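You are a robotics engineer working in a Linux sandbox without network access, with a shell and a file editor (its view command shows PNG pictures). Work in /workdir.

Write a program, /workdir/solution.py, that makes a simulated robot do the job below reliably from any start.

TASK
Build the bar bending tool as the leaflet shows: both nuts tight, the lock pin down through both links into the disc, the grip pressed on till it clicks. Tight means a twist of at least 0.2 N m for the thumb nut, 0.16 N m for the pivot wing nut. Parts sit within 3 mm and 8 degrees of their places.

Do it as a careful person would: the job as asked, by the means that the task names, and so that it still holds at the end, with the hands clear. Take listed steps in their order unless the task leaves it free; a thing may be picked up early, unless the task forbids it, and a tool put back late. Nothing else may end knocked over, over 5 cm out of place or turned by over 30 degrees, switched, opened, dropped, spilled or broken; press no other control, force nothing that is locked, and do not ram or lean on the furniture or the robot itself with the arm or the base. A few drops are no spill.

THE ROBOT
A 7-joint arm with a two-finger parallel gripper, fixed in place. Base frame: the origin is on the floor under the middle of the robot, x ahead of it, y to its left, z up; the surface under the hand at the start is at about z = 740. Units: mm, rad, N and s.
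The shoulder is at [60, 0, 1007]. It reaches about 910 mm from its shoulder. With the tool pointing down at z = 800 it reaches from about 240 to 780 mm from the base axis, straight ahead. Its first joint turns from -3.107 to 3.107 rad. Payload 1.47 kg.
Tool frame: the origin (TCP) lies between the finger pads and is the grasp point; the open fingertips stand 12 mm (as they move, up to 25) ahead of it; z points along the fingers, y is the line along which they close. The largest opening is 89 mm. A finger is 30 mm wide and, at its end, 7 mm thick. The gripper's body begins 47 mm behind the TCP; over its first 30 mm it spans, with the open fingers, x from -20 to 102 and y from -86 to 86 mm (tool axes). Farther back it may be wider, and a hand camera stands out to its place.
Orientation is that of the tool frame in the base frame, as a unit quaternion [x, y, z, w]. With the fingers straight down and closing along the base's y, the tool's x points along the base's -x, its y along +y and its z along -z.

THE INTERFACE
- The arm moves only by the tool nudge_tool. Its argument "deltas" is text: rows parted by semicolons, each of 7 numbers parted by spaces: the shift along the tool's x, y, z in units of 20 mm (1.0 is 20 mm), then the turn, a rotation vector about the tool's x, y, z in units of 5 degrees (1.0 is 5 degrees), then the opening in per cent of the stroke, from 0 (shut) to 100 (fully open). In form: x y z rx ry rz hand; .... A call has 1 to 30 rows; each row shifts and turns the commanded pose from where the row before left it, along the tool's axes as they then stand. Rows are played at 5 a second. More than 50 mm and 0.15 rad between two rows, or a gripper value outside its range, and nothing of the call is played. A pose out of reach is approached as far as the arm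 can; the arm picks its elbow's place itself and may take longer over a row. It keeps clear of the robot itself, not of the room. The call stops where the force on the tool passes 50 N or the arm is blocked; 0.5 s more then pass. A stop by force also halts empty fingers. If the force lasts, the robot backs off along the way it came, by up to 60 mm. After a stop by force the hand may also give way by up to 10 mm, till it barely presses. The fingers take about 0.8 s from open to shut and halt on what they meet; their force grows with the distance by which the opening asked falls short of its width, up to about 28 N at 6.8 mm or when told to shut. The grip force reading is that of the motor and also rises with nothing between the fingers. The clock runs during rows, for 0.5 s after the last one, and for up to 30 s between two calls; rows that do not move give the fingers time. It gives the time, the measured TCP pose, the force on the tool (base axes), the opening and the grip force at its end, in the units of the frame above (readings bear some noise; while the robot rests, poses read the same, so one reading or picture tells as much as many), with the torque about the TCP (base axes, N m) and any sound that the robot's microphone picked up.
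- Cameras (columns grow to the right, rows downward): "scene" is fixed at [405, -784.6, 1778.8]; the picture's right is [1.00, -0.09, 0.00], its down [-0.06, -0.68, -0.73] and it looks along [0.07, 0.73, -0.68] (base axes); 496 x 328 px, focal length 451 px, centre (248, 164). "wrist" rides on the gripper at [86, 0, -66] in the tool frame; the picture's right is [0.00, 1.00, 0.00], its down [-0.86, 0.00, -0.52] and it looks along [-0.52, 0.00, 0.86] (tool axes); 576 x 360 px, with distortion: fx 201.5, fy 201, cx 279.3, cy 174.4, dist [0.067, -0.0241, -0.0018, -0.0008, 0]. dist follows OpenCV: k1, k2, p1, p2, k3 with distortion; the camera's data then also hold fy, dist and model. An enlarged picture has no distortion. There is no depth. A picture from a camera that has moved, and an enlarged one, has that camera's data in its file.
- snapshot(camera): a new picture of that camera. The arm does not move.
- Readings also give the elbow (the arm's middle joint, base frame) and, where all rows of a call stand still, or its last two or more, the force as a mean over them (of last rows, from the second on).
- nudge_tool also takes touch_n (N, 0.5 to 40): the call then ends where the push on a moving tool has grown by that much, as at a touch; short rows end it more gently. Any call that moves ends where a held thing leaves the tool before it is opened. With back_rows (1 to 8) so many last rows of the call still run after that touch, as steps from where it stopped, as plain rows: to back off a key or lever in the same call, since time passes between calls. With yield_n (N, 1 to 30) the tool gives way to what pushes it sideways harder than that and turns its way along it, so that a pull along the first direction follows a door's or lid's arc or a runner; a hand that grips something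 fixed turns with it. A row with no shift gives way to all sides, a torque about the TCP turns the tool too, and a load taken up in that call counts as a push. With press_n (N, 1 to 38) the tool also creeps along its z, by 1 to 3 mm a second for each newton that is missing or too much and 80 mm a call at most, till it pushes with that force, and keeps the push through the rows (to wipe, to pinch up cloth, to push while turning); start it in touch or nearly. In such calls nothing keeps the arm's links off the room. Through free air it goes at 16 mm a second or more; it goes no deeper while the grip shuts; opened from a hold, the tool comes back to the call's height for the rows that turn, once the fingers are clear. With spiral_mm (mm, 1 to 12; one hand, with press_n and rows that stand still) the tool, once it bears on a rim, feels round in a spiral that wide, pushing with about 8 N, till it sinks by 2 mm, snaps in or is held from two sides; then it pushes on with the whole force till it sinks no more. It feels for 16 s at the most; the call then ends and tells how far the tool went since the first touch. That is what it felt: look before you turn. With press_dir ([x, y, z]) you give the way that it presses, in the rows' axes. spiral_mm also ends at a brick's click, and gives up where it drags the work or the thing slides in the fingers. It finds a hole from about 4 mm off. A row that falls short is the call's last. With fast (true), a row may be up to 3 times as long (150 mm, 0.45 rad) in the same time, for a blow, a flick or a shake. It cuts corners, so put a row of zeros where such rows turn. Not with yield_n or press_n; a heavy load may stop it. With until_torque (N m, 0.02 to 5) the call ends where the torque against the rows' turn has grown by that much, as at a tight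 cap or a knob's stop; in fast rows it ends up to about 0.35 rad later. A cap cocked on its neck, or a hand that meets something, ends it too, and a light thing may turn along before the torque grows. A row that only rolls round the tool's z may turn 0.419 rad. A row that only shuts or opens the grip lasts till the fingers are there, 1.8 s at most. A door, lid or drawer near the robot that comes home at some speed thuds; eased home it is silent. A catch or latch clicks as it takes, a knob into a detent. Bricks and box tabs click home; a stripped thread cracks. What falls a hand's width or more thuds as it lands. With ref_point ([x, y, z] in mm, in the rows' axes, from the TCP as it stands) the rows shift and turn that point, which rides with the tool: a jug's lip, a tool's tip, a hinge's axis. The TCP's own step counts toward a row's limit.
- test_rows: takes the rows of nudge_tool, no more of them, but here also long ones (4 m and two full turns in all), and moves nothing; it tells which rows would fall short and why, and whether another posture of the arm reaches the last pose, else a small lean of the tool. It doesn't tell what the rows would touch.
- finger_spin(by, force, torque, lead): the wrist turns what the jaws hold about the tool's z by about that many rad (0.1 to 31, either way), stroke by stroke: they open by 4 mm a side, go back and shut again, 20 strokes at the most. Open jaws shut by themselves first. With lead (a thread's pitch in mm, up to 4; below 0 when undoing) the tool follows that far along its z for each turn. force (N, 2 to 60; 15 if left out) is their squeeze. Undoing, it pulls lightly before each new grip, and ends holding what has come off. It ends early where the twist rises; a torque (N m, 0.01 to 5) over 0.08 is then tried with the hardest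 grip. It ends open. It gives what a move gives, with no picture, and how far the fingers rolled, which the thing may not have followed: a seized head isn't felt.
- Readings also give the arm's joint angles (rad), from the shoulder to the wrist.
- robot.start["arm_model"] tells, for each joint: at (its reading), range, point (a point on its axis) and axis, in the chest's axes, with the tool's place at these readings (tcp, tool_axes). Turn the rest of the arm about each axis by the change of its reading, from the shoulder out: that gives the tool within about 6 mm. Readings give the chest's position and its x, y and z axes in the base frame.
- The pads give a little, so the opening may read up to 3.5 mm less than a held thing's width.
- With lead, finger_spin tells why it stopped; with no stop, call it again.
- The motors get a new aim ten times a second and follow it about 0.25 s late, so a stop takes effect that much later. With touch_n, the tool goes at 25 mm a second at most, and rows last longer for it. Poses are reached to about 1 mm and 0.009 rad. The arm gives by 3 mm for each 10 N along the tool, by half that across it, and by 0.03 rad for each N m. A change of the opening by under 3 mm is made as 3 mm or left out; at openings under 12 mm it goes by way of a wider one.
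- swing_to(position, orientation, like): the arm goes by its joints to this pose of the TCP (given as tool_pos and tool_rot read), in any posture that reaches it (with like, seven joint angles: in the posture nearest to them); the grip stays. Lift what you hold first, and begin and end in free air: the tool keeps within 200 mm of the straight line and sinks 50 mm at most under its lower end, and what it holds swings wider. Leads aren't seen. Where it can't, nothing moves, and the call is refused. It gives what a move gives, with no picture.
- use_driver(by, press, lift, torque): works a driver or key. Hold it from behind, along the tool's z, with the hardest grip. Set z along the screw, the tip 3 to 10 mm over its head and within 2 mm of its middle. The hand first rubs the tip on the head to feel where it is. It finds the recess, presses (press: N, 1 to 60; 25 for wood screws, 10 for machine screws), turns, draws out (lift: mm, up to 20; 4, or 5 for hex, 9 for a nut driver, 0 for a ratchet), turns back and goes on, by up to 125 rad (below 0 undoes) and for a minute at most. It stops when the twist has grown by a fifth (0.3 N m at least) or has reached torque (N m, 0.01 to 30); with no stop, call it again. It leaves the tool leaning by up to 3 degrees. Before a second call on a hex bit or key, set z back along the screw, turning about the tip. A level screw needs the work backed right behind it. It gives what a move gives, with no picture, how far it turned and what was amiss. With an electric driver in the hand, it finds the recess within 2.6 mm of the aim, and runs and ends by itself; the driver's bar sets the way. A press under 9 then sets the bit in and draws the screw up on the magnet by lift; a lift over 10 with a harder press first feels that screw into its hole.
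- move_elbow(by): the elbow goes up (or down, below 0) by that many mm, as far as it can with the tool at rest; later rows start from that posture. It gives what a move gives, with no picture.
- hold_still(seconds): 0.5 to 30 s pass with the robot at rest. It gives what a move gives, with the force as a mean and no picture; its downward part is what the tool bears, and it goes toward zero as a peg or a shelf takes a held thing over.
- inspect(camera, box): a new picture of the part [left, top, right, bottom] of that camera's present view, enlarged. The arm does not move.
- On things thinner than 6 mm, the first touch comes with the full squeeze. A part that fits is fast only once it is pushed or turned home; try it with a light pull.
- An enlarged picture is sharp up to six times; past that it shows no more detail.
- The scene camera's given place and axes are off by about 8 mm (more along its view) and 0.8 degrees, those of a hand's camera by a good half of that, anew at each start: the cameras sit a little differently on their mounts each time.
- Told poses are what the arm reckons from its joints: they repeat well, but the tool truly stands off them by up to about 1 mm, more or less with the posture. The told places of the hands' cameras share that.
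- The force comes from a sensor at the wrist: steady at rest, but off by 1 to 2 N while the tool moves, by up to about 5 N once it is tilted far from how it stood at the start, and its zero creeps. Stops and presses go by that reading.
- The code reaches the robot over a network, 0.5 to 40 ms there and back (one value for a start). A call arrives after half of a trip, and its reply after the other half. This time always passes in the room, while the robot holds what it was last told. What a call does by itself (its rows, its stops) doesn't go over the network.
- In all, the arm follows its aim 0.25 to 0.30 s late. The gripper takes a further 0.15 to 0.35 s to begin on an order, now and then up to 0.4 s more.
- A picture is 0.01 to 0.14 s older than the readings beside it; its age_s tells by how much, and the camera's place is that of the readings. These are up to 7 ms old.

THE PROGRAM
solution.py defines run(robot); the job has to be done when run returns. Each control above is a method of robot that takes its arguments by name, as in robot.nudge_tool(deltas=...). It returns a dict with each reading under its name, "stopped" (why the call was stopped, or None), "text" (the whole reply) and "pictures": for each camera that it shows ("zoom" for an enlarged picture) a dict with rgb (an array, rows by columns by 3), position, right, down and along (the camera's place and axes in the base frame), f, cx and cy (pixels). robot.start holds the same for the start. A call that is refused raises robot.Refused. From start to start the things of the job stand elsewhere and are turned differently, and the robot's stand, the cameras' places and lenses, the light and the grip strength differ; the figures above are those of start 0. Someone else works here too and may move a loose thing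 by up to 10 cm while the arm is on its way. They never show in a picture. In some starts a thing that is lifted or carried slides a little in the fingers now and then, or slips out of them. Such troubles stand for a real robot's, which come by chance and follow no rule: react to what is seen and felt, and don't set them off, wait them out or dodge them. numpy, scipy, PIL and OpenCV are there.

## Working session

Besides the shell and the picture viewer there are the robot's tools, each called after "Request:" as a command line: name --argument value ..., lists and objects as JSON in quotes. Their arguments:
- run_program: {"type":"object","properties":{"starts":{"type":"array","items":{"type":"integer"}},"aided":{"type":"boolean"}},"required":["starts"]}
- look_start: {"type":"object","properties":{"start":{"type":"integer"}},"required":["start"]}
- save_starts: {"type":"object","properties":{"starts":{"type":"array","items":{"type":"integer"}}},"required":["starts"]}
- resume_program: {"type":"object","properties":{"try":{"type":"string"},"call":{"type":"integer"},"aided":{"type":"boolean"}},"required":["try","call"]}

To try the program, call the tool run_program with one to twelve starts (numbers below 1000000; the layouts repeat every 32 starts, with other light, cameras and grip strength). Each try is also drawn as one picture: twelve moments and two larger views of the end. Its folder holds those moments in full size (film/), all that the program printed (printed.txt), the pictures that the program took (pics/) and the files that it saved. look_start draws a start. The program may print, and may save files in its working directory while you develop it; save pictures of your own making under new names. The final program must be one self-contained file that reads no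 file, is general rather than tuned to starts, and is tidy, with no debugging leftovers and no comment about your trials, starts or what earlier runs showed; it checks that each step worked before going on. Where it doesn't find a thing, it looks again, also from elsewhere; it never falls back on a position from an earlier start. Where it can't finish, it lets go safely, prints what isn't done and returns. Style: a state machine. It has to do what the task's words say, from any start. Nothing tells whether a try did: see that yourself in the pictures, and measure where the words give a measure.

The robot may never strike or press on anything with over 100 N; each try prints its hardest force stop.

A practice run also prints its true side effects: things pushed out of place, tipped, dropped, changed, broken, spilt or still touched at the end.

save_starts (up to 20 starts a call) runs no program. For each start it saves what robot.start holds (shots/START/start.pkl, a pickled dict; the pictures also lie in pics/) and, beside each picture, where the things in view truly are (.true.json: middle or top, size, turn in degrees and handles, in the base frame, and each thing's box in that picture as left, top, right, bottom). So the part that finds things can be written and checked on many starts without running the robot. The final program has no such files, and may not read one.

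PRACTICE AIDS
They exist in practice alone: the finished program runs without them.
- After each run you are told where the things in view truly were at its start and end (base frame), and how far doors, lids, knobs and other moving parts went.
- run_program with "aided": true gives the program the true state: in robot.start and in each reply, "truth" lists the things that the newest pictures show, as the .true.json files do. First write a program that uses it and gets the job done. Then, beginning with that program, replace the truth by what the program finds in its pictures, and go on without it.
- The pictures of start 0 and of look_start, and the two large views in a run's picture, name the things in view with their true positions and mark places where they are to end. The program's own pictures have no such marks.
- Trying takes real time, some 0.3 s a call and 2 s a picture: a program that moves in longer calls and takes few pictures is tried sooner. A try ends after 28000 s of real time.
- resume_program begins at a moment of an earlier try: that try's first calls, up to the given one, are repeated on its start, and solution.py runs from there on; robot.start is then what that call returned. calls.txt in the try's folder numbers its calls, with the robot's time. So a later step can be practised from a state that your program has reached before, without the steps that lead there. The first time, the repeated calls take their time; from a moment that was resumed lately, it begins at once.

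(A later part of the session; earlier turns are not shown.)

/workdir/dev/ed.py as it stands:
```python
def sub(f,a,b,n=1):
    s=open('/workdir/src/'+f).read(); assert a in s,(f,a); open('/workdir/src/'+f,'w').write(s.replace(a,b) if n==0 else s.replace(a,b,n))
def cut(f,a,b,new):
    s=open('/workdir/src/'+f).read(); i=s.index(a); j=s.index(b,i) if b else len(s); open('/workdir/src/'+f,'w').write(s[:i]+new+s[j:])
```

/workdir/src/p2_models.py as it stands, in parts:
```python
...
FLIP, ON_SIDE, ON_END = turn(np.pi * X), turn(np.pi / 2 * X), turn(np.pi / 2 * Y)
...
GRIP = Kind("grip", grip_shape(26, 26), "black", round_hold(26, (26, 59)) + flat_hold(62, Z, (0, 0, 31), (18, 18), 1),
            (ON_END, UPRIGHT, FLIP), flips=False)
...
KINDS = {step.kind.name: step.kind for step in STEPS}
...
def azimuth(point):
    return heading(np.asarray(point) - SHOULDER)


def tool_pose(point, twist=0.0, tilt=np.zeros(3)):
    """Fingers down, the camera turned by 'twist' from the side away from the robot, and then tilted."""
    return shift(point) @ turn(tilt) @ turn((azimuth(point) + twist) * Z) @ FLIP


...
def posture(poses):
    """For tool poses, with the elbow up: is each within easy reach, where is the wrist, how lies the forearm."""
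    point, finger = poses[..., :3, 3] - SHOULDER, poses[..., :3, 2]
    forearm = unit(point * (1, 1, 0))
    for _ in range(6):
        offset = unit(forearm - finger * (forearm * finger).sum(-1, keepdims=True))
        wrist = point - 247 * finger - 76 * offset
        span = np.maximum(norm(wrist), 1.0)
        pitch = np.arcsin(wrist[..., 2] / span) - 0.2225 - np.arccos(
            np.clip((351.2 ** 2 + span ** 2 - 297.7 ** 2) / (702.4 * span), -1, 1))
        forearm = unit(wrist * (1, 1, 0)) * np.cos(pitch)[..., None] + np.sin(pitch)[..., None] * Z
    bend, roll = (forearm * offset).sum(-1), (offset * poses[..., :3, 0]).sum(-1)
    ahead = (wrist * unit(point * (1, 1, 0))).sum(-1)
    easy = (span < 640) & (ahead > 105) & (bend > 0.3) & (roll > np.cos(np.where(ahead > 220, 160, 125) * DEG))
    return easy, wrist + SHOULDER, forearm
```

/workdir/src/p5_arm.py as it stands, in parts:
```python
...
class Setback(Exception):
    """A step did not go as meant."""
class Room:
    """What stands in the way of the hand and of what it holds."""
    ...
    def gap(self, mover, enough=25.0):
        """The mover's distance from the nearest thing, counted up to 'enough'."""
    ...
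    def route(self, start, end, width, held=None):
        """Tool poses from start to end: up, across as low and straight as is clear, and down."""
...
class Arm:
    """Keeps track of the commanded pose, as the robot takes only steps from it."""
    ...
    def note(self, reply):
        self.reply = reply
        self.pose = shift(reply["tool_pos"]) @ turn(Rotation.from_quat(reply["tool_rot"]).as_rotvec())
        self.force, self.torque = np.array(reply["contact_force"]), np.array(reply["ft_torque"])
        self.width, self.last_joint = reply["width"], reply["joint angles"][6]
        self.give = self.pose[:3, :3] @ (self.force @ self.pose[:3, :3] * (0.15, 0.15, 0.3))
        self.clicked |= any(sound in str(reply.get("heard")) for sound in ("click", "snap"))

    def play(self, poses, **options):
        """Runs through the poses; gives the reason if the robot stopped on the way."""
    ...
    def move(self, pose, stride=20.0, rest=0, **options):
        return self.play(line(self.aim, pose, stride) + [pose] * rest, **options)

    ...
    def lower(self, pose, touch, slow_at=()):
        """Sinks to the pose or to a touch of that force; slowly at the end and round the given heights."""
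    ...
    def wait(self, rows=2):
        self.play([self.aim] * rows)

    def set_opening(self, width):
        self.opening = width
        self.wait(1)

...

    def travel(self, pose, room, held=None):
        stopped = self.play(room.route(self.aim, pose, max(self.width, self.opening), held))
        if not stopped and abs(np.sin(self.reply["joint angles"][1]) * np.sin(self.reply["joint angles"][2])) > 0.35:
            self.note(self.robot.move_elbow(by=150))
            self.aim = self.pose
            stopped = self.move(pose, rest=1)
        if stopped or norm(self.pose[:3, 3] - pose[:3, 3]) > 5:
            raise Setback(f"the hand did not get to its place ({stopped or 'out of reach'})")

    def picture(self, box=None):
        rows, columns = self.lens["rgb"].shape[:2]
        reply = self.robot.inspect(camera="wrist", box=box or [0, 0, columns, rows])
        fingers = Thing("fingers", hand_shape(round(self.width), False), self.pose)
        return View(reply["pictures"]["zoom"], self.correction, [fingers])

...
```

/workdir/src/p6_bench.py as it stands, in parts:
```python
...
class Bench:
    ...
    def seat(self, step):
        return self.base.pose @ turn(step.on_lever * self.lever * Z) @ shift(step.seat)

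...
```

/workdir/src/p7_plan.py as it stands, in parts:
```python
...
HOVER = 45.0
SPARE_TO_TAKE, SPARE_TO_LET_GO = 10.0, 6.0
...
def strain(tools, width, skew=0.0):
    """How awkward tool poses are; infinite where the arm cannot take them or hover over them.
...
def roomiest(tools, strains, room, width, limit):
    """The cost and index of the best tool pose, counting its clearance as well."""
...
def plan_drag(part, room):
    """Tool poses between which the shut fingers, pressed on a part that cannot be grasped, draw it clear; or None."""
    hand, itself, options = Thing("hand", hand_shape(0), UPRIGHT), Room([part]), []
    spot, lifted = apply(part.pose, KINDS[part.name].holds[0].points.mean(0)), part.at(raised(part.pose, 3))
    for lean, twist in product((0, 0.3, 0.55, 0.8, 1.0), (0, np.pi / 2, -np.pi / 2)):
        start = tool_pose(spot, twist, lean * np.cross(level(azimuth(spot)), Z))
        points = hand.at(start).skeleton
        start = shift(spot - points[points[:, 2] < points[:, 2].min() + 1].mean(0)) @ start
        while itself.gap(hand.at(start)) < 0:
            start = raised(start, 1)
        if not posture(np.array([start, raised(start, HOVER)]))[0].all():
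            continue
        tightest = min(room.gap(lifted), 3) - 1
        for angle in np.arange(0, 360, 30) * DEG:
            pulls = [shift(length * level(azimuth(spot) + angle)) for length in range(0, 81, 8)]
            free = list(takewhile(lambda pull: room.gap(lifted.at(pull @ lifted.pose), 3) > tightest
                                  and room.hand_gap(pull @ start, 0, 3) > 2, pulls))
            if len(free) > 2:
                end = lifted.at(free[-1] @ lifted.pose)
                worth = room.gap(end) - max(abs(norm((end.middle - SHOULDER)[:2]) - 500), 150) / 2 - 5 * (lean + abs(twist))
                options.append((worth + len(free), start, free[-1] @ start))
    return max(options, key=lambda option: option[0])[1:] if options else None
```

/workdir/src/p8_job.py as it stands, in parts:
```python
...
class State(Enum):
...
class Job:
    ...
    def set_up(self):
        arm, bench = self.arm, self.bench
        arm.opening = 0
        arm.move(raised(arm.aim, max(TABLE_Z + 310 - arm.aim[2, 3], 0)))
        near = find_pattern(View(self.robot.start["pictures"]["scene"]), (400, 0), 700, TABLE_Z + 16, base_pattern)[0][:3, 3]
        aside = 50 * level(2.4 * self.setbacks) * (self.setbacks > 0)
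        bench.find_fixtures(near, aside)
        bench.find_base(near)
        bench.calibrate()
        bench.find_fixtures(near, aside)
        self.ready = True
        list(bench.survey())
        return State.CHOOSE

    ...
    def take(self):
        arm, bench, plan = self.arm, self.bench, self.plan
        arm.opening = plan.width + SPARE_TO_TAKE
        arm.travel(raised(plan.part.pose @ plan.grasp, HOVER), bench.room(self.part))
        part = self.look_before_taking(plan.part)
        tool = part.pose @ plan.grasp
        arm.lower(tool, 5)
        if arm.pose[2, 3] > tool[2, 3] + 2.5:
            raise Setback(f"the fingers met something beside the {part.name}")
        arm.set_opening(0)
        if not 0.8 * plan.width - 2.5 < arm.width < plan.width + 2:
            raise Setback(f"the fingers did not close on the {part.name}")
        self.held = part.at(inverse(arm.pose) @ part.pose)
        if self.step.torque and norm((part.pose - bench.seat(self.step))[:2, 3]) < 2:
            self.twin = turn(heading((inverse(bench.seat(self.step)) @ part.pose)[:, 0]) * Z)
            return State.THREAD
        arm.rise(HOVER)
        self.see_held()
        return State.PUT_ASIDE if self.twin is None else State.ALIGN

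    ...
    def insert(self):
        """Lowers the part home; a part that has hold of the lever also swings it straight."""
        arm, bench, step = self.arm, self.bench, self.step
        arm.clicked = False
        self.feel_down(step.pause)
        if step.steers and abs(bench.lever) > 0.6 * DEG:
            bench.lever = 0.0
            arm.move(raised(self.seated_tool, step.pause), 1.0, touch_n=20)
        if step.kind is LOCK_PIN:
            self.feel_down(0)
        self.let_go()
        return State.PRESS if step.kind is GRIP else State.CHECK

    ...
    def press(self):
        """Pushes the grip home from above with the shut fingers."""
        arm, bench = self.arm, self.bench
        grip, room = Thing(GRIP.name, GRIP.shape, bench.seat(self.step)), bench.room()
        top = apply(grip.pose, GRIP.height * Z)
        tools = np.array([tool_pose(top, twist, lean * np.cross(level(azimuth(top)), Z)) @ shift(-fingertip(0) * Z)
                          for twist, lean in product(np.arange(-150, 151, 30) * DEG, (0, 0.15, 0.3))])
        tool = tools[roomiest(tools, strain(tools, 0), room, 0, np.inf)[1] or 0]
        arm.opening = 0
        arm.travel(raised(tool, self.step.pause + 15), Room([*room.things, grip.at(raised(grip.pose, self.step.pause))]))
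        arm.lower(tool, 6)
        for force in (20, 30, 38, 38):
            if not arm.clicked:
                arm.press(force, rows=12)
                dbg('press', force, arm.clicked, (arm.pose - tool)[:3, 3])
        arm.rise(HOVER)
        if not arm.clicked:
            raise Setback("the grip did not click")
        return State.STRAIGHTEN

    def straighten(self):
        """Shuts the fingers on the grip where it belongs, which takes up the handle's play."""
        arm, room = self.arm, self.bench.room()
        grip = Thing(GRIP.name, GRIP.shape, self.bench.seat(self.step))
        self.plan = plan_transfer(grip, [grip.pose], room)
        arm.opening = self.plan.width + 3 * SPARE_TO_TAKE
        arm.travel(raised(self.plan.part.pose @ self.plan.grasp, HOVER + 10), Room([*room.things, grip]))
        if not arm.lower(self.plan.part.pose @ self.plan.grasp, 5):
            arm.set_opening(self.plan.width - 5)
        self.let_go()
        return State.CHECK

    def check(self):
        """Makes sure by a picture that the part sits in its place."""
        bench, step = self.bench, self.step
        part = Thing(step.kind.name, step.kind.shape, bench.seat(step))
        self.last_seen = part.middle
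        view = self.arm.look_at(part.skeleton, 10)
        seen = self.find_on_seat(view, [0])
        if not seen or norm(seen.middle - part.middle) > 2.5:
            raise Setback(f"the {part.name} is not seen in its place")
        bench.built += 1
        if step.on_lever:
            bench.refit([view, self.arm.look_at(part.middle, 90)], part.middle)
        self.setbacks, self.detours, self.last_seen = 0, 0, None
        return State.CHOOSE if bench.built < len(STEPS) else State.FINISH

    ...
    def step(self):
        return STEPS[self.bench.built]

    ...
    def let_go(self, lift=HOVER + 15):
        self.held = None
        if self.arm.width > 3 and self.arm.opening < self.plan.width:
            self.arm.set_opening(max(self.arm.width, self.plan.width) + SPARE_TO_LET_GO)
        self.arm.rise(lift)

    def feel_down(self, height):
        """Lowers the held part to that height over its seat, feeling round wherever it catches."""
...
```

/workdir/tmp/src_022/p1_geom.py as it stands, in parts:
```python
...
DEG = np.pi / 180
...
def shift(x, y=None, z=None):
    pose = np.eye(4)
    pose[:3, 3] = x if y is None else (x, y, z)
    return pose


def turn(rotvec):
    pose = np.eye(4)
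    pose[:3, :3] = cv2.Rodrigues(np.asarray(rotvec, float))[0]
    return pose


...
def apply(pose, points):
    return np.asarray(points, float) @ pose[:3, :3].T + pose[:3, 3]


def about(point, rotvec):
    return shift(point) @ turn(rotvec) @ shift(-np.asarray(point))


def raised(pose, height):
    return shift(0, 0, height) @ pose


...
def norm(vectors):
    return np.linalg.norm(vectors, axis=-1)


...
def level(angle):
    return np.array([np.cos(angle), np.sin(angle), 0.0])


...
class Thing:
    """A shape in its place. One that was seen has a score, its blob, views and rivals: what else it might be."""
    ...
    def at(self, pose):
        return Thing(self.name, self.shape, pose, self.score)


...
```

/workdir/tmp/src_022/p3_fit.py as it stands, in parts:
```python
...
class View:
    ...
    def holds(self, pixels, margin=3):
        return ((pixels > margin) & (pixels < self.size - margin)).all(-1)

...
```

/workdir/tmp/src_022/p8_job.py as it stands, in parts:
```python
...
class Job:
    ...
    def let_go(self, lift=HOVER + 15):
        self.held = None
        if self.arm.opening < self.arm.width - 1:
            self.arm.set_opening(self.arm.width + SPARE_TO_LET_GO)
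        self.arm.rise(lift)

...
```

```bash
cd /workdir && cat > tmp/e.py <<'E'
exec(open('/workdir/dev/ed.py').read())
sub('p2_models.py','(bend > 0.3)','(bend > 0.25)')
cut('p7_plan.py','    spot, lifted = apply(part.pose','        for angle in np.arange(0, 360, 30) * DEG:\n            pulls','''    spot, lifted = apply(part.pose, KINDS[part.name].holds[0].points.mean(0)), part.at(raised(part.pose, 3))
    outward, tightest = level(azimuth(spot)), min(room.gap(lifted), 3) - 1
    for lean, twist in product((0, 0.3, 0.5, 0.6, 0.65, 0.7, 0.75), (0, np.pi / 2, -np.pi / 2)):
        start = tool_pose(spot, twist, lean * np.cross(outward, Z))
        points = hand.at(start).skeleton
        start = shift(spot - 5 * lean * outward - points[points[:, 2] < points[:, 2].min() + 1].mean(0)) @ start
        while itself.gap(hand.at(start)) < 0:
            start = raised(start, 1)
        if not posture(np.array([start, raised(start, HOVER)]))[0].all():
            continue
''')
cut('p5_arm.py','    def travel(','    def picture(','''    def travel(self, pose, room, held=None):
        stopped = self.play(room.route(self.aim, pose, max(self.width, self.opening), held) + [pose])
        if not stopped and abs(np.sin(self.reply["joint angles"][1]) * np.sin(self.reply["joint angles"][2])) > 0.35:
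            self.note(self.robot.move_elbow(by=150))
            self.aim = self.pose
        if not stopped and norm(self.pose[:3, 3] - pose[:3, 3]) > 3:
            stopped = self.move(pose, 5, rest=1)
        if stopped or norm(self.pose[:3, 3] - pose[:3, 3]) > 8:
            raise Setback(f"the hand did not get to its place ({stopped or 'out of reach'})")

''')
sub('p8_job.py','''        if self.arm.width > 3 and self.arm.opening < self.plan.width:
            self.arm.set_opening(max(self.arm.width, self.plan.width) + SPARE_TO_LET_GO)''','''        if self.arm.opening < self.arm.width - 1:
            self.arm.set_opening(max(self.arm.width, self.plan.width if self.plan else 0) + SPARE_TO_LET_GO)''')
sub('p8_job.py','if self.step.torque and norm((part.pose - bench.seat(self.step))[:2, 3]) < 2:','if self.step.torque and part.pose[2, 2] > 0.9 and norm((part.pose - bench.seat(self.step))[:2, 3]) < 2:')
sub('p8_job.py','''        arm.clicked = False
        self.feel_down(step.pause)
        if step.steers and abs(bench.lever) > 0.6 * DEG:
            bench.lever = 0.0
            arm.move(raised(self.seated_tool, step.pause), 1.0, touch_n=20)
''','''        self.feel_down(step.pause)
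        if step.steers and abs(bench.lever) > 0.5 * DEG:
            tool, swings = raised(self.seated_tool, step.pause), np.linspace(0, -bench.lever, int(abs(bench.lever) / 0.01) + 2)
            arm.play([about(bench.base.pose[:3, 3], swing * Z) @ tool for swing in swings], touch_n=20)
            bench.lever = 0.0
''')
sub('p8_job.py','''        self.setbacks, self.detours, self.last_seen = 0, 0, None
''','''        self.setbacks, self.detours, self.last_seen, self.arm.clicked = 0, 0, None, False
''')
sub('p8_job.py','''        arm.travel(raised(tool, self.step.pause + 15), Room([*room.things, grip.at(raised(grip.pose, self.step.pause))]))''','''        arm.travel(raised(tool, HOVER + 15), Room([*room.things, grip.at(raised(grip.pose, HOVER))]))''')
cut('p8_job.py','''        arm, room = self.arm, self.bench.room()
        grip = Thing''','    def check(','''        arm, bench, bench.lever = self.arm, self.bench, 0.0
        grip, room = Thing(GRIP.name, GRIP.shape, bench.seat(self.step)), bench.room()
        width = GRIP.holds[0].width
        tools = np.array([grip.pose @ shift(GRIP.height * Z) @ turn(spin * Z) @ FLIP @ turn((skew, pitch, 0))
                          for spin, skew, pitch in product((0, np.pi), (0, -0.2, 0.2), (0, -0.3, 0.3))])
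        best = roomiest(tools, strain(tools, width, 0.1), room, 2 * width, np.inf)[1]
        if best is not None:
            arm.opening = 2 * width
            arm.travel(raised(tools[best], HOVER), Room([*room.things, grip]))
            if not arm.lower(tools[best], 5):
                arm.set_opening(width - 4)
            self.let_go()
        return State.CHECK

''')
sub('p8_job.py','        arm, bench, bench.lever = self.arm, self.bench, 0.0\n','        arm, bench = self.arm, self.bench\n        bench.lever = 0.0\n')
E
python3 tmp/e.py && cat > dev/x5.py <<'E'

# injected drops
import random as _rnd
_travel=Arm.travel
def _tr(self,pose,room,held=None):
    if not hasattr(self,'rng'): self.rng=_rnd.Random(int(self.pose[0,3]*10)+_SEED)
    if held is not None and self.rng.random()<_P:
        path=room.route(self.aim,pose,self.width,held); k=max(1,int(len(path)*self.rng.uniform(0.35,1.0)))
        self.play(path[:k]); w=self.width
        self.opening=w+14; self.play((path[k:k+3] or [self.aim])); self.wait(2); self.set_opening(0)
        raise Setback('INJECTED drop')
    _travel(self,pose,room,held)
Arm.travel=_tr
_P=0.3; _SEED=1
E
X=dev/x5.py ./mk.sh
```

```text
(no output)
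```

Request:
run_program --starts '[0,3,6,7,9,12]' --aided true

```text
start 0: the program ran to its end; ended at 511 s after 409 calls; force stops 0; side effects: none; picture: runs/024_start0/film.png
truly, at the start (base frame, mm): bender base middle [526.0, 288.0, 783.0], turned -50.0 degrees; anvil block middle [207.0, 369.0, 751.0], turned 20.0 degrees; plain stop pin middle [331.0, 591.0, 771.0], turned -48.0 degrees; stop roller middle [285.0, 479.0, 753.0], turned 144.0 degrees; stop roller middle [176.0, 533.0, 753.0], turned 84.0 degrees; lever link middle [809.0, 171.0, 744.0], turned 53.0 degrees; lever link middle [779.0, -13.0, 744.0], turned -107.0 degrees; large former middle [421.0, 637.0, 752.0], turned -112.0 degrees; shouldered pin middle [229.0, 575.0, 760.0], turned -14.0 degrees; shouldered pin middle [387.0, 415.0, 760.0], turned -135.0 degrees; shouldered pin middle [149.0, 409.0, 760.0], turned -132.0 degrees; pressure roller middle [322.0, 220.0, 752.0], turned -47.0 degrees; lever handle middle [633.0, 98.0, 771.0], turned -162.0 degrees; lock pin middle [345.0, 444.0, 747.0], turned 151.0 degrees; small former middle [339.0, 354.0, 752.0], turned -44.0 degrees; square former middle [138.0, 468.0, 752.0], turned -150.0 degrees
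truly, at the end (base frame, mm): bender base middle [526.0, 288.0, 783.0], turned -50.0 degrees; anvil block middle [447.0, 305.0, 775.0], turned -50.0 degrees; plain stop pin middle [305.0, 621.0, 771.0], turned -48.0 degrees; plain stop pin middle [331.0, 591.0, 771.0], turned -48.0 degrees; stop roller middle [285.0, 479.0, 753.0], turned 144.0 degrees; stop roller middle [176.0, 533.0, 753.0], turned 84.0 degrees; lever link middle [809.0, 171.0, 744.0], turned 53.0 degrees; lever link middle [779.0, -13.0, 744.0], turned -107.0 degrees; large former middle [421.0, 637.0, 752.0], turned -112.0 degrees; shouldered pin middle [229.0, 575.0, 760.0], turned -14.0 degrees; shouldered pin middle [373.0, 441.0, 747.0], turned -155.0 degrees; shouldered pin middle [149.0, 409.0, 760.0], turned -132.0 degrees; pressure roller middle [322.0, 220.0, 752.0], turned -47.0 degrees; lever handle middle [633.0, 98.0, 771.0], turned -162.0 degrees; thrust washer middle [268.0, 680.0, 744.0], turned 25.0 degrees; lock pin middle [319.0, 453.0, 748.0], turned -13.0 degrees
Not done: thumb nut, plain stop pin, plain stop pin, stop roller, stop roller, lever link, large former, shouldered pin, shouldered pin, shouldered pin, pressure roller, lever handle, lever link, thrust washer, wing nut, lock pin, grip.

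start 3: the program ran to its end; ended at 856 s after 506 calls; force stops 0; side effects: none; picture: runs/024_start3/film.png
truly, at the start (base frame, mm): bender base middle [452.0, 42.0, 783.0], turned -88.0 degrees; anvil block middle [456.0, 303.0, 751.0], turned 108.0 degrees; plain stop pin middle [544.0, 433.0, 771.0], turned -93.0 degrees; plain stop pin middle [542.0, 394.0, 771.0], turned -93.0 degrees; stop roller middle [416.0, 231.0, 753.0], turned -176.0 degrees; stop roller middle [380.0, 463.0, 753.0], turned 53.0 degrees; lever link middle [329.0, -371.0, 744.0], turned -158.0 degrees; lever link middle [329.0, -78.0, 744.0], turned -89.0 degrees; large former middle [721.0, 307.0, 752.0], turned -59.0 degrees; shouldered pin middle [713.0, 425.0, 760.0], turned 43.0 degrees; shouldered pin middle [498.0, 491.0, 760.0], turned -65.0 degrees; shouldered pin middle [273.0, 37.0, 760.0], turned 12.0 degrees; pressure roller middle [275.0, 308.0, 752.0], turned -122.0 degrees; lever handle middle [397.0, -229.0, 771.0], turned 41.0 degrees; thrust washer middle [327.0, 446.0, 744.0], turned 106.0 degrees; lock pin middle [436.0, 431.0, 747.0], turned -173.0 degrees
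truly, at the end (base frame, mm): bender base middle [452.0, 42.0, 783.0], turned -88.0 degrees; anvil block middle [400.0, 105.0, 775.0], turned 92.0 degrees; plain stop pin middle [368.0, 342.0, 745.0], turned 150.0 degrees; plain stop pin middle [489.0, 137.0, 775.0], turned -121.0 degrees; stop roller middle [416.0, 231.0, 753.0], turned -176.0 degrees; stop roller middle [380.0, 463.0, 753.0], turned 53.0 degrees; lever link middle [329.0, -371.0, 744.0], turned -158.0 degrees; lever link middle [329.0, -78.0, 744.0], turned -89.0 degrees; large former middle [721.0, 307.0, 752.0], turned -59.0 degrees; shouldered pin middle [713.0, 425.0, 760.0], turned 43.0 degrees; shouldered pin middle [498.0, 491.0, 760.0], turned -65.0 degrees; shouldered pin middle [273.0, 37.0, 760.0], turned 12.0 degrees; pressure roller middle [275.0, 308.0, 752.0], turned -122.0 degrees; lever handle middle [397.0, -229.0, 771.0], turned 41.0 degrees; thrust washer middle [327.0, 446.0, 744.0], turned 106.0 degrees; lock pin middle [436.0, 431.0, 748.0], turned -173.0 degrees
Not done: plain stop pin, stop roller, stop roller, lever link, large former, shouldered pin, shouldered pin, shouldered pin, pressure roller, lever handle, lever link, thrust washer, wing nut, lock pin, grip.

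start 6: the program ran to its end; ended at 456 s after 302 calls; force stops 0; side effects: none; picture: runs/024_start6/film.png
truly, at the start (base frame, mm): bender base middle [631.0, 202.0, 783.0], turned -49.0 degrees; anvil block middle [353.0, 258.0, 751.0], turned -64.0 degrees; plain stop pin middle [354.0, 544.0, 771.0], turned -45.0 degrees; plain stop pin middle [382.0, 516.0, 771.0], turned -45.0 degrees; stop roller middle [417.0, 290.0, 753.0], turned 88.0 degrees; stop roller middle [317.0, 338.0, 753.0], turned 119.0 degrees; lever link middle [791.0, -48.0, 744.0], turned 132.0 degrees; lever link middle [900.0, 135.0, 744.0], turned 89.0 degrees; large former middle [382.0, 173.0, 752.0], turned 61.0 degrees; shouldered pin middle [422.0, 608.0, 760.0], turned -159.0 degrees; shouldered pin middle [303.0, 388.0, 760.0], turned -114.0 degrees; shouldered pin middle [225.0, 462.0, 760.0], turned 63.0 degrees; pressure roller middle [467.0, 645.0, 752.0], turned -78.0 degrees; lever handle middle [629.0, -32.0, 771.0], turned -173.0 degrees; thrust washer middle [478.0, 542.0, 744.0], turned -62.0 degrees; lock pin middle [438.0, 107.0, 747.0], turned -13.0 degrees
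truly, at the end (base frame, mm): bender base middle [631.0, 202.0, 783.0], turned -49.0 degrees; anvil block middle [551.0, 217.0, 775.0], turned 131.0 degrees; plain stop pin middle [382.0, 516.0, 771.0], turned -45.0 degrees; stop roller middle [417.0, 290.0, 753.0], turned 88.0 degrees; stop roller middle [317.0, 338.0, 753.0], turned 119.0 degrees; lever link middle [791.0, -48.0, 744.0], turned 132.0 degrees; lever link middle [900.0, 135.0, 744.0], turned 89.0 degrees; large former middle [382.0, 173.0, 752.0], turned 61.0 degrees; shouldered pin middle [422.0, 608.0, 760.0], turned -159.0 degrees; shouldered pin middle [303.0, 388.0, 760.0], turned -114.0 degrees; shouldered pin middle [225.0, 462.0, 760.0], turned 63.0 degrees; pressure roller middle [467.0, 645.0, 752.0], turned -78.0 degrees; lever handle middle [629.0, -32.0, 771.0], turned -173.0 degrees; thrust washer middle [478.0, 542.0, 744.0], turned -62.0 degrees; lock pin middle [438.0, 107.0, 747.0], turned -13.0 degrees; small former middle [718.0, 185.0, 760.0], turned -153.0 degrees
Not done: thumb nut, plain stop pin, plain stop pin, stop roller, stop roller, lever link, large former, shouldered pin, shouldered pin, shouldered pin, pressure roller, lever handle, lever link, thrust washer, wing nut, lock pin, grip.

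start 7: the program ran to its end; ended at 771 s after 561 calls; force stops 0; side effects: none; picture: runs/024_start7/film.png
truly, at the start (base frame, mm): bender base middle [401.0, 356.0, 783.0], turned -50.0 degrees; anvil block middle [-13.0, 569.0, 751.0], turned 59.0 degrees; plain stop pin middle [153.0, 670.0, 771.0], turned -49.0 degrees; plain stop pin middle [179.0, 640.0, 771.0], turned -49.0 degrees; stop roller middle [85.0, 432.0, 753.0], turned 99.0 degrees; stop roller middle [189.0, 295.0, 753.0], turned -121.0 degrees; lever link middle [556.0, 172.0, 744.0], turned 9.0 degrees; lever link middle [347.0, 164.0, 744.0], turned 157.0 degrees; large former middle [260.0, 737.0, 752.0], turned -17.0 degrees; shouldered pin middle [60.0, 634.0, 760.0], turned -108.0 degrees; shouldered pin middle [224.0, 264.0, 760.0], turned -168.0 degrees; shouldered pin middle [91.0, 531.0, 760.0], turned -122.0 degrees; pressure roller middle [296.0, 273.0, 752.0], turned -12.0 degrees; lever handle middle [479.0, 39.0, 771.0], turned -29.0 degrees; thrust washer middle [99.0, 702.0, 744.0], turned 12.0 degrees; lock pin middle [249.0, 340.0, 747.0], turned -107.0 degrees
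truly, at the end (base frame, mm): bender base middle [401.0, 356.0, 783.0], turned -50.0 degrees; anvil block middle [321.0, 372.0, 775.0], turned 130.0 degrees; plain stop pin middle [153.0, 670.0, 771.0], turned -49.0 degrees; stop roller middle [85.0, 432.0, 753.0], turned 99.0 degrees; stop roller middle [189.0, 295.0, 753.0], turned -121.0 degrees; lever link middle [556.0, 172.0, 744.0], turned 9.0 degrees; lever link middle [347.0, 164.0, 744.0], turned 157.0 degrees; large former middle [260.0, 737.0, 752.0], turned -17.0 degrees; shouldered pin middle [60.0, 634.0, 760.0], turned -108.0 degrees; shouldered pin middle [224.0, 264.0, 760.0], turned -168.0 degrees; shouldered pin middle [91.0, 531.0, 760.0], turned -122.0 degrees; pressure roller middle [283.0, 244.0, 752.0], turned -9.0 degrees; lever handle middle [479.0, 39.0, 771.0], turned -29.0 degrees; thrust washer middle [4.0, 528.0, 744.0], turned 59.0 degrees; lock pin middle [249.0, 340.0, 747.0], turned -107.0 degrees; small former middle [487.0, 338.0, 760.0], turned -62.0 degrees
Not done: thumb nut, plain stop pin, plain stop pin, stop roller, stop roller, lever link, large former, shouldered pin, shouldered pin, shouldered pin, pressure roller, lever handle, lever link, thrust washer, wing nut, lock pin, grip.

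start 9: the program ran to its end; ended at 1022 s after 706 calls; force stops 0; side effects: none; picture: runs/024_start9/film.png
truly, at the start (base frame, mm): bender base middle [523.0, -186.0, 783.0], turned -88.0 degrees; anvil block middle [322.0, 123.0, 751.0], turned -70.0 degrees; plain stop pin middle [585.0, 235.0, 771.0], turned -90.0 degrees; plain stop pin middle [585.0, 195.0, 771.0], turned -90.0 degrees; stop roller middle [652.0, 103.0, 753.0], turned -114.0 degrees; stop roller middle [528.0, 7.0, 753.0], turned 77.0 degrees; lever link middle [714.0, -477.0, 744.0], turned 6.0 degrees; lever link middle [539.0, -485.0, 744.0], turned -8.0 degrees; large former middle [716.0, 144.0, 752.0], turned 89.0 degrees; shouldered pin middle [476.0, 269.0, 760.0], turned -39.0 degrees; shouldered pin middle [373.0, 33.0, 760.0], turned 79.0 degrees; shouldered pin middle [401.0, -80.0, 760.0], turned -129.0 degrees; pressure roller middle [446.0, 146.0, 752.0], turned 22.0 degrees; lever handle middle [361.0, -259.0, 771.0], turned 95.0 degrees; thrust washer middle [423.0, 30.0, 744.0], turned -158.0 degrees; lock pin middle [339.0, -101.0, 747.0], turned 28.0 degrees
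truly, at the end (base frame, mm): bender base middle [522.0, -186.0, 783.0], turned -88.0 degrees; anvil block middle [470.0, -124.0, 775.0], turned 92.0 degrees; plain stop pin middle [480.0, -178.0, 775.0], turned -124.0 degrees; plain stop pin middle [560.0, -91.0, 775.0], turned 128.0 degrees; stop roller middle [560.0, -91.0, 777.0], turned -142.0 degrees; stop roller middle [479.0, -183.0, 809.0], turned -8.0 degrees; lever link middle [714.0, -477.0, 744.0], turned 6.0 degrees; lever link middle [539.0, -485.0, 744.0], turned -8.0 degrees; large former middle [716.0, 144.0, 752.0], turned 89.0 degrees; shouldered pin middle [476.0, 269.0, 760.0], turned -39.0 degrees; shouldered pin middle [373.0, 33.0, 760.0], turned 79.0 degrees; shouldered pin middle [401.0, -80.0, 760.0], turned -129.0 degrees; pressure roller middle [446.0, 146.0, 752.0], turned 22.0 degrees; lever handle middle [361.0, -259.0, 771.0], turned 95.0 degrees; thrust washer middle [423.0, 30.0, 744.0], turned -158.0 degrees; lock pin middle [339.0, -101.0, 747.0], turned 28.0 degrees
Not done: stop roller, lever link, large former, shouldered pin, shouldered pin, shouldered pin, pressure roller, lever handle, lever link, thrust washer, wing nut, lock pin, grip.

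start 12: the program ran to its end; ended at 316 s after 207 calls; force stops 0; side effects: none; picture: runs/024_start12/film.png
truly, at the start (base frame, mm): bender base middle [622.0, -115.0, 783.0], turned -90.0 degrees; anvil block middle [867.0, 177.0, 751.0], turned 92.0 degrees; plain stop pin middle [688.0, 324.0, 771.0], turned -94.0 degrees; plain stop pin middle [686.0, 284.0, 771.0], turned -94.0 degrees; stop roller middle [414.0, -37.0, 753.0], turned 43.0 degrees; stop roller middle [435.0, 253.0, 753.0], turned -103.0 degrees; lever link middle [721.0, -473.0, 744.0], turned 52.0 degrees; lever link middle [606.0, -488.0, 744.0], turned 96.0 degrees; large former middle [535.0, 118.0, 752.0], turned -112.0 degrees; shouldered pin middle [572.0, 338.0, 760.0], turned -173.0 degrees; shouldered pin middle [563.0, 255.0, 760.0], turned -100.0 degrees; shouldered pin middle [448.0, 23.0, 760.0], turned -109.0 degrees; pressure roller middle [754.0, 336.0, 752.0], turned -121.0 degrees; lever handle middle [463.0, -211.0, 771.0], turned -147.0 degrees; thrust washer middle [498.0, 294.0, 744.0], turned 25.0 degrees; lock pin middle [452.0, 153.0, 747.0], turned 93.0 degrees
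truly, at the end (base frame, mm): bender base middle [622.0, -115.0, 783.0], turned -90.0 degrees; anvil block middle [793.0, 175.0, 751.0], turned 91.0 degrees; plain stop pin middle [688.0, 324.0, 771.0], turned -94.0 degrees; plain stop pin middle [686.0, 284.0, 771.0], turned -94.0 degrees; stop roller middle [414.0, -37.0, 753.0], turned 43.0 degrees; stop roller middle [435.0, 253.0, 753.0], turned -103.0 degrees; lever link middle [721.0, -473.0, 744.0], turned 52.0 degrees; lever link middle [606.0, -488.0, 744.0], turned 96.0 degrees; large former middle [535.0, 118.0, 752.0], turned -112.0 degrees; shouldered pin middle [572.0, 338.0, 760.0], turned -173.0 degrees; shouldered pin middle [563.0, 255.0, 760.0], turned -100.0 degrees; shouldered pin middle [448.0, 23.0, 760.0], turned -109.0 degrees; pressure roller middle [754.0, 336.0, 752.0], turned -121.0 degrees; lever handle middle [463.0, -211.0, 771.0], turned -147.0 degrees; thrust washer middle [498.0, 294.0, 744.0], turned 25.0 degrees; lock pin middle [452.0, 153.0, 747.0], turned 93.0 degrees
Not done: anvil block, thumb nut, plain stop pin, plain stop pin, stop roller, stop roller, lever link, large former, shouldered pin, shouldered pin, shouldered pin, pressure roller, lever handle, lever link, thrust washer, wing nut, lock pin, grip.
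```

```bash
cd /workdir; cat > sm.sh <<'E'
#!/bin/bash
# sm.sh prefix : setbacks per run (repeats folded)
for d in /workdir/runs/$1*; do echo "-- $(basename $d): $(grep '^==' $d/trace.txt | tail -1) $(tail -1 $d/trace.txt)"; sed 's/the hand did not get to its place//; s/stopped in row [0-9]*: //' $d/trace.txt | awk '/^==/{s=$3" "$NF; c=$NF} /^!!|^Traceback|Error/{m=substr($0,4,90); if(m==l){printf " %s",c}else{if(l)print ""; printf "   %s %s",s,m}; l=m} END{if(l)print ""}' | head -${2:-14}; done
E
./sm.sh 024
```

```text
-- 024_start0: == FINISH 3 thumb nut @408 real 526.30 cpu 98.99 pics 244
   3 @133 ALIGN INJECTED drop
   3 @147 CHOOSE a second look does not show the thumb nut
   3 @152 SEARCH no thumb nut was found
   3 @262 CHOOSE a second look does not show the thumb nut @292 @308
   3 @392 TAKE the thumb nut is not where it was @406
-- 024_start12: == FINISH 2 anvil block @206 real 288.60 cpu 34.15 pics 100
   2 @169 CHOOSE the anvil block cannot be grasped as its seat needs @174 @179 @184 @189 @194 @199 @204
-- 024_start3: == FINISH 5 plain stop pin @505 real 852.62 cpu 116.04 pics 205
   2 @112 ALIGN INJECTED drop @158 @182
   3 @206 PUT_ASIDE  (the held thing left the tool)
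   3 @257 PUT_ASIDE INJECTED drop
   4 @328 ALIGN INJECTED drop @352
   5 @404 PUT_ASIDE INJECTED drop @422 @466
   5 @483 CHOOSE the plain stop pin cannot be grasped as its seat needs @488 @493 @498 @503
-- 024_start6: == FINISH 3 thumb nut @301 real 404.66 cpu 42.97 pics 140
   0 @89 ALIGN INJECTED drop @109 @127 @162
   3 @185 CHOOSE a second look does not show the thumb nut
   3 @209 PUT_ASIDE INJECTED drop
   3 @219 CHOOSE a second look does not show the thumb nut
   3 @279 PUT_ASIDE INJECTED drop
   3 @289 CHOOSE the thumb nut cannot be grasped as its seat needs @294 @299
-- 024_start7: == FINISH 3 thumb nut @560 real 711.39 cpu 94.97 pics 305
   0 @73 ALIGN INJECTED drop
   2 @122 TAKE the anvil block is not where it was
   2 @138 ALIGN INJECTED drop
   3 @176 PUT_ASIDE  (the held thing left the tool)
   3 @215 TAKE the thumb nut is not where it was
   3 @227 CHOOSE a second look does not show the thumb nut
   3 @232 SEARCH no thumb nut was found
   3 @320 CHOOSE a second look does not show the thumb nut
   3 @325 SEARCH no thumb nut was found @386 @467
-- 024_start9: == FINISH 7 stop roller @705 real 984.84 cpu 102.51 pics 346
   4 @209 ALIGN INJECTED drop @285
   7 @294 SEARCH no stop roller was found @358
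   7 @464 CHOOSE a second look does not show the stop roller
   7 @469 SEARCH no stop roller was found @528 @594 @649
```

```bash
cd /workdir && cat > ev.sh <<'E'
#!/bin/bash
# ev.sh run from to [width]: events between calls
awk -v a=$2 -v b=$3 '/^   [0-9]+ /{n=$1; if($2=="pic")p=$3} n>=a&&n<=b&&!/^   [0-9]/{print "p"p" "$0}' /workdir/runs/$1/trace.txt | grep -Ev '^p[0-9]+ +(still|pin|rack|base|lever|locate)' | sed -E "s/'//g; s/ +/ /g; s/^p[0-9]+ == ([A-Z_]+).* (@[0-9]+)/\1\2/; s/\. / /g; s/\.\]/]/" | cut -c1-${4:-100} | tr '\n' ';' | sed -E 's/;(CHOOSE|RECOVER)/\n\1/g'; echo
E
chmod +x ev.sh; ./ev.sh 024_start12 105 170; echo; ./ev.sh 024_start6 165 295
```

```text
p59 in hand 0.84 [0.68 0.09 0.54] [-0.02 0.16 -0 ];INSERT@109;p60 insert False [0.51 0.04 0.22];CHECK@112;p61 check 0.83 [0.28 0.02 0.49] -0.00
CHOOSE@113;p62 seen [866 176 751] [anvil block/1/0 0.82, anvil block/1/0 0.82, anvil block/0/3 0.30, anvil bloc;p62 second 0.82;p62 plan False;DRAG@115;p63 hover 0.66 [ 0.08 -0.42 0 ];SEARCH@120;p65 seen [855 399 753] [grip/0/-90 0.30, grip/0/90 0.29, grip/0/-88 0.24, grip/0/92 0.24];p66 seen [855 186 751] [anvil block/1/0 0.90, anvil block/1/0 0.90, anvil block/0/-1 0.35, anvil blo
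CHOOSE@125;p67 seen [855 186 751] [anvil block/1/0 0.80, anvil block/1/0 0.80, anvil block/0/-1 0.32, anvil blo;p67 second 0.80;p67 plan False;DRAG@127;p68 hover 0.77 [-0.03 -0.37 0 ];SEARCH@132;p70 seen [852 182 751] [anvil block/1/0 0.88, anvil block/1/0 0.88, anvil block/0/1 0.33, anvil bloc;p71 seen [846 388 753] [grip/0/-90 0.28, grip/0/90 0.27, grip/0/-90 0.24, large former/0/178 0.18]
CHOOSE@136;p72 seen [852 182 751] [anvil block/1/0 0.84, anvil block/1/0 0.84, anvil block/0/1 0.33, anvil bloc;p72 second 0.84;p72 plan False;DRAG@138;p73 hover 0.72 [ 0.01 -0.15 0 ];SEARCH@143;p75 seen [862 182 751] [anvil block/1/0 0.85, anvil block/1/0 0.85, anvil block/0/1 0.29, anvil bloc;p76 seen [844 388 753] [grip/0/-90 0.31, grip/0/90 0.31, grip/0/90 0.31, grip/0/-90 0.29]
CHOOSE@147;p77 seen [862 182 751] [anvil block/1/0 0.82, anvil block/1/0 0.82, anvil block/0/1 0.27, anvil bloc;p77 second 0.82;p77 plan False;DRAG@149;p78 hover 0.71 [0.14 0.28 0 ];SEARCH@154;p80 seen [866 192 751] [anvil block/1/0 0.88, anvil block/1/0 0.88, anvil block/0/2 0.36, anvil bloc
CHOOSE@158;p81 seen [866 192 751] [anvil block/1/0 0.81, anvil block/1/0 0.81, anvil block/0/2 0.33, anvil bloc;p81 second 0.81;p81 plan False;DRAG@160;p82 hover 0.89 [-0.3 -0.02 0 ];SEARCH@165;p84 seen [792 174 751] [anvil block/1/0 0.84, anvil block/1/0 0.84, anvil block/0/-179 0.34, anvil b;p85 seen [856 388 753] [grip/0/-90 0.28, grip/0/-90 0.26, grip/0/90 0.25, large former/0/1 0.23]
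CHOOSE@169;

p82 !! ALIGN INJECTED drop
RECOVER@166;REVIEW@167;p84 check 0.17 [-0.13 -0 -0.72] 0.00;SEARCH@171;p86 seen [402 205 753] [thumb nut/0/154 0.42, thrust washer/1/0 0.36, pressure roller/1/0 0.33, thum
CHOOSE@174;p87 seen [403 205 753] [thumb nut/0/156 0.40, thrust washer/1/0 0.33, thumb nut/1/0 0.31, pressure r;p87 made out thumb nut 0.63 [402.64 205.36 754.04] [-1 0 -0.01];p87 second 0.63;p87 plan False;DRAG@176;p88 hover 0.60 [0.08 0.38 0 ];SEARCH@181;p91 seen [392 217 748] [thumb nut/-1/-90 0.63, thrust washer/1/0 0.55, thumb nut/1/0 0.54, pressure 
CHOOSE@185;p92 seen [393 217 744] [thrust washer/1/0 0.59, thumb nut/-1/-90 0.57, thumb nut/1/0 0.47, pressure ;p92 second 0.59;p92 !! CHOOSE a second look does not show the thumb nut
RECOVER@187;REVIEW@188;SEARCH@190;p96 made out thumb nut 0.72 [391.95 217.42 748.49] [-0.01 -0.09 -1 ];p97 made out thumb nut 0.37 [310.96 349.85 746.24] [ 0.01 0.04 -1 ];p98 made out thumb nut 0.37 [318.83 90.53 753.57] [-1 0 0.04];p99 made out thumb nut 0.35 [347.8 102.75 751.76] [-1 0 -0.09];p100 made out thumb nut 0.34 [325.13 153.99 753.71] [-0.99 -0.01 -0.15];p101 seen [392 217 748] [thumb nut/-1/98 0.70];p101 made out thumb nut 0.75 [391.88 217.15 748.45] [-0.01 -0.02 -1 ];p101 second 0.75
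CHOOSE@201;p102 seen [392 217 748] [thumb nut/-1/109 0.71];p102 made out thumb nut 0.72 [391.81 217.36 747.76] [-0.01 -0.02 -1 ];p102 second 0.72;p102 plan False 3.42 [ 6 0 -9.66] [-0 0 1];TAKE@203;p103 hover 0.55 [ 0.58 -0.66 0 ];p104 in hand 0.62 [ 0.07 -0.76 -0.38] [-0.04 -1.37 0.03];PUT_ASIDE@209;p104 !! PUT_ASIDE INJECTED drop
RECOVER@213;REVIEW@214;SEARCH@216;p107 seen [260 314 748] [thumb nut/-1/-90 0.65, thrust washer/1/0 0.52, thumb nut/1/0 0.48, pressure
CHOOSE@219;p108 seen [260 314 744] [thrust washer/1/0 0.60, thumb nut/-1/-90 0.54, thumb nut/1/0 0.38, pressure;p108 second 0.60;p108 !! CHOOSE a second look does not show the thumb nut
RECOVER@222;REVIEW@223;SEARCH@225;p112 made out thumb nut 0.71 [259.63 313.71 749.26] [-0 0 -1];p113 made out thumb nut 0.39 [325.7 341.62 746.07] [ 0.11 -0.03 -0.99];p114 made out thumb nut 0.42 [471.39 539.92 745.67] [-0.1 -0.1 0.99];p115 seen [260 314 749] [thumb nut/-1/-107 0.67];p115 made out thumb nut 0.77 [260.1 313.83 748.25] [ 0.01 -0 -1 ];p115 second 0.77
CHOOSE@234;p116 seen [260 314 748] [thumb nut/-1/11 0.74];p116 made out thumb nut 0.76 [260.18 313.66 748.27] [ 0.02 0.01 -1 ];p116 second 0.76;p116 plan False 1.98 [ 0 0 -9.66] [-0 0 1];TAKE@236;p117 hover 0.49 [-0.25 -0.18 0 ];p118 in hand 0.63 [ 0.41 -0.5 -0.22] [ 0.01 -1.55 0 ];PUT_ASIDE@242;p119 in hand 0.70 [ 0.65 -0.26 -0.16] [ 0.01 -0.66 0 ];REVIEW@247;SEARCH@249;p122 seen [401 383 748] [thumb nut/-1/-90 0.63, thrust washer/1/0 0.56, thumb nut/1/0 0.53, pressure
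CHOOSE@252;p123 seen [401 383 748] [thumb nut/-1/-90 0.63, thrust washer/1/0 0.46, thumb nut/1/0 0.41, pressure;p123 second 0.63;p123 plan False 0.38 [ 0 0 -9.66] [-0 0 1];TAKE@254;p124 hover 0.67 [-0.11 -0.11 0 ];p125 in hand 0.70 [ 0.12 -0.75 -0.37] [ 0.02 -0.86 0 ];PUT_ASIDE@260;p126 in hand 0.70 [-0.16 0.15 -0.15] [ 0.06 -0.19 0 ];REVIEW@265;SEARCH@267;p129 seen [211 349 748] [thumb nut/-1/-90 0.63, thrust washer/1/0 0.58, thumb nut/1/0 0.54, pressure
CHOOSE@271;p130 seen [211 349 748] [thumb nut/-1/-90 0.63, thrust washer/1/0 0.47, thumb nut/1/0 0.43, pressure;p130 second 0.63;p130 plan False 0.38 [ 0 0 -9.66] [-0 0 1];TAKE@273;p131 hover 0.68 [-0.32 -0.45 0 ];p132 in hand 0.70 [-0.09 -0.35 0.01] [ 0 -0.59 -0 ];PUT_ASIDE@279;p132 !! PUT_ASIDE INJECTED drop
RECOVER@283;REVIEW@284;SEARCH@286;p135 seen [212 348 748] [thumb nut/-1/-90 0.65, thumb nut/1/0 0.60, thrust washer/1/0 0.56, pressure
CHOOSE@289;p136 seen [212 348 748] [thumb nut/-1/-90 0.64, thrust washer/1/0 0.50, thumb nut/1/0 0.36, pressure;p136 second 0.64;p136 !! CHOOSE the thumb nut cannot be grasped as its seat needs
RECOVER@291;REVIEW@292
CHOOSE@294;
```

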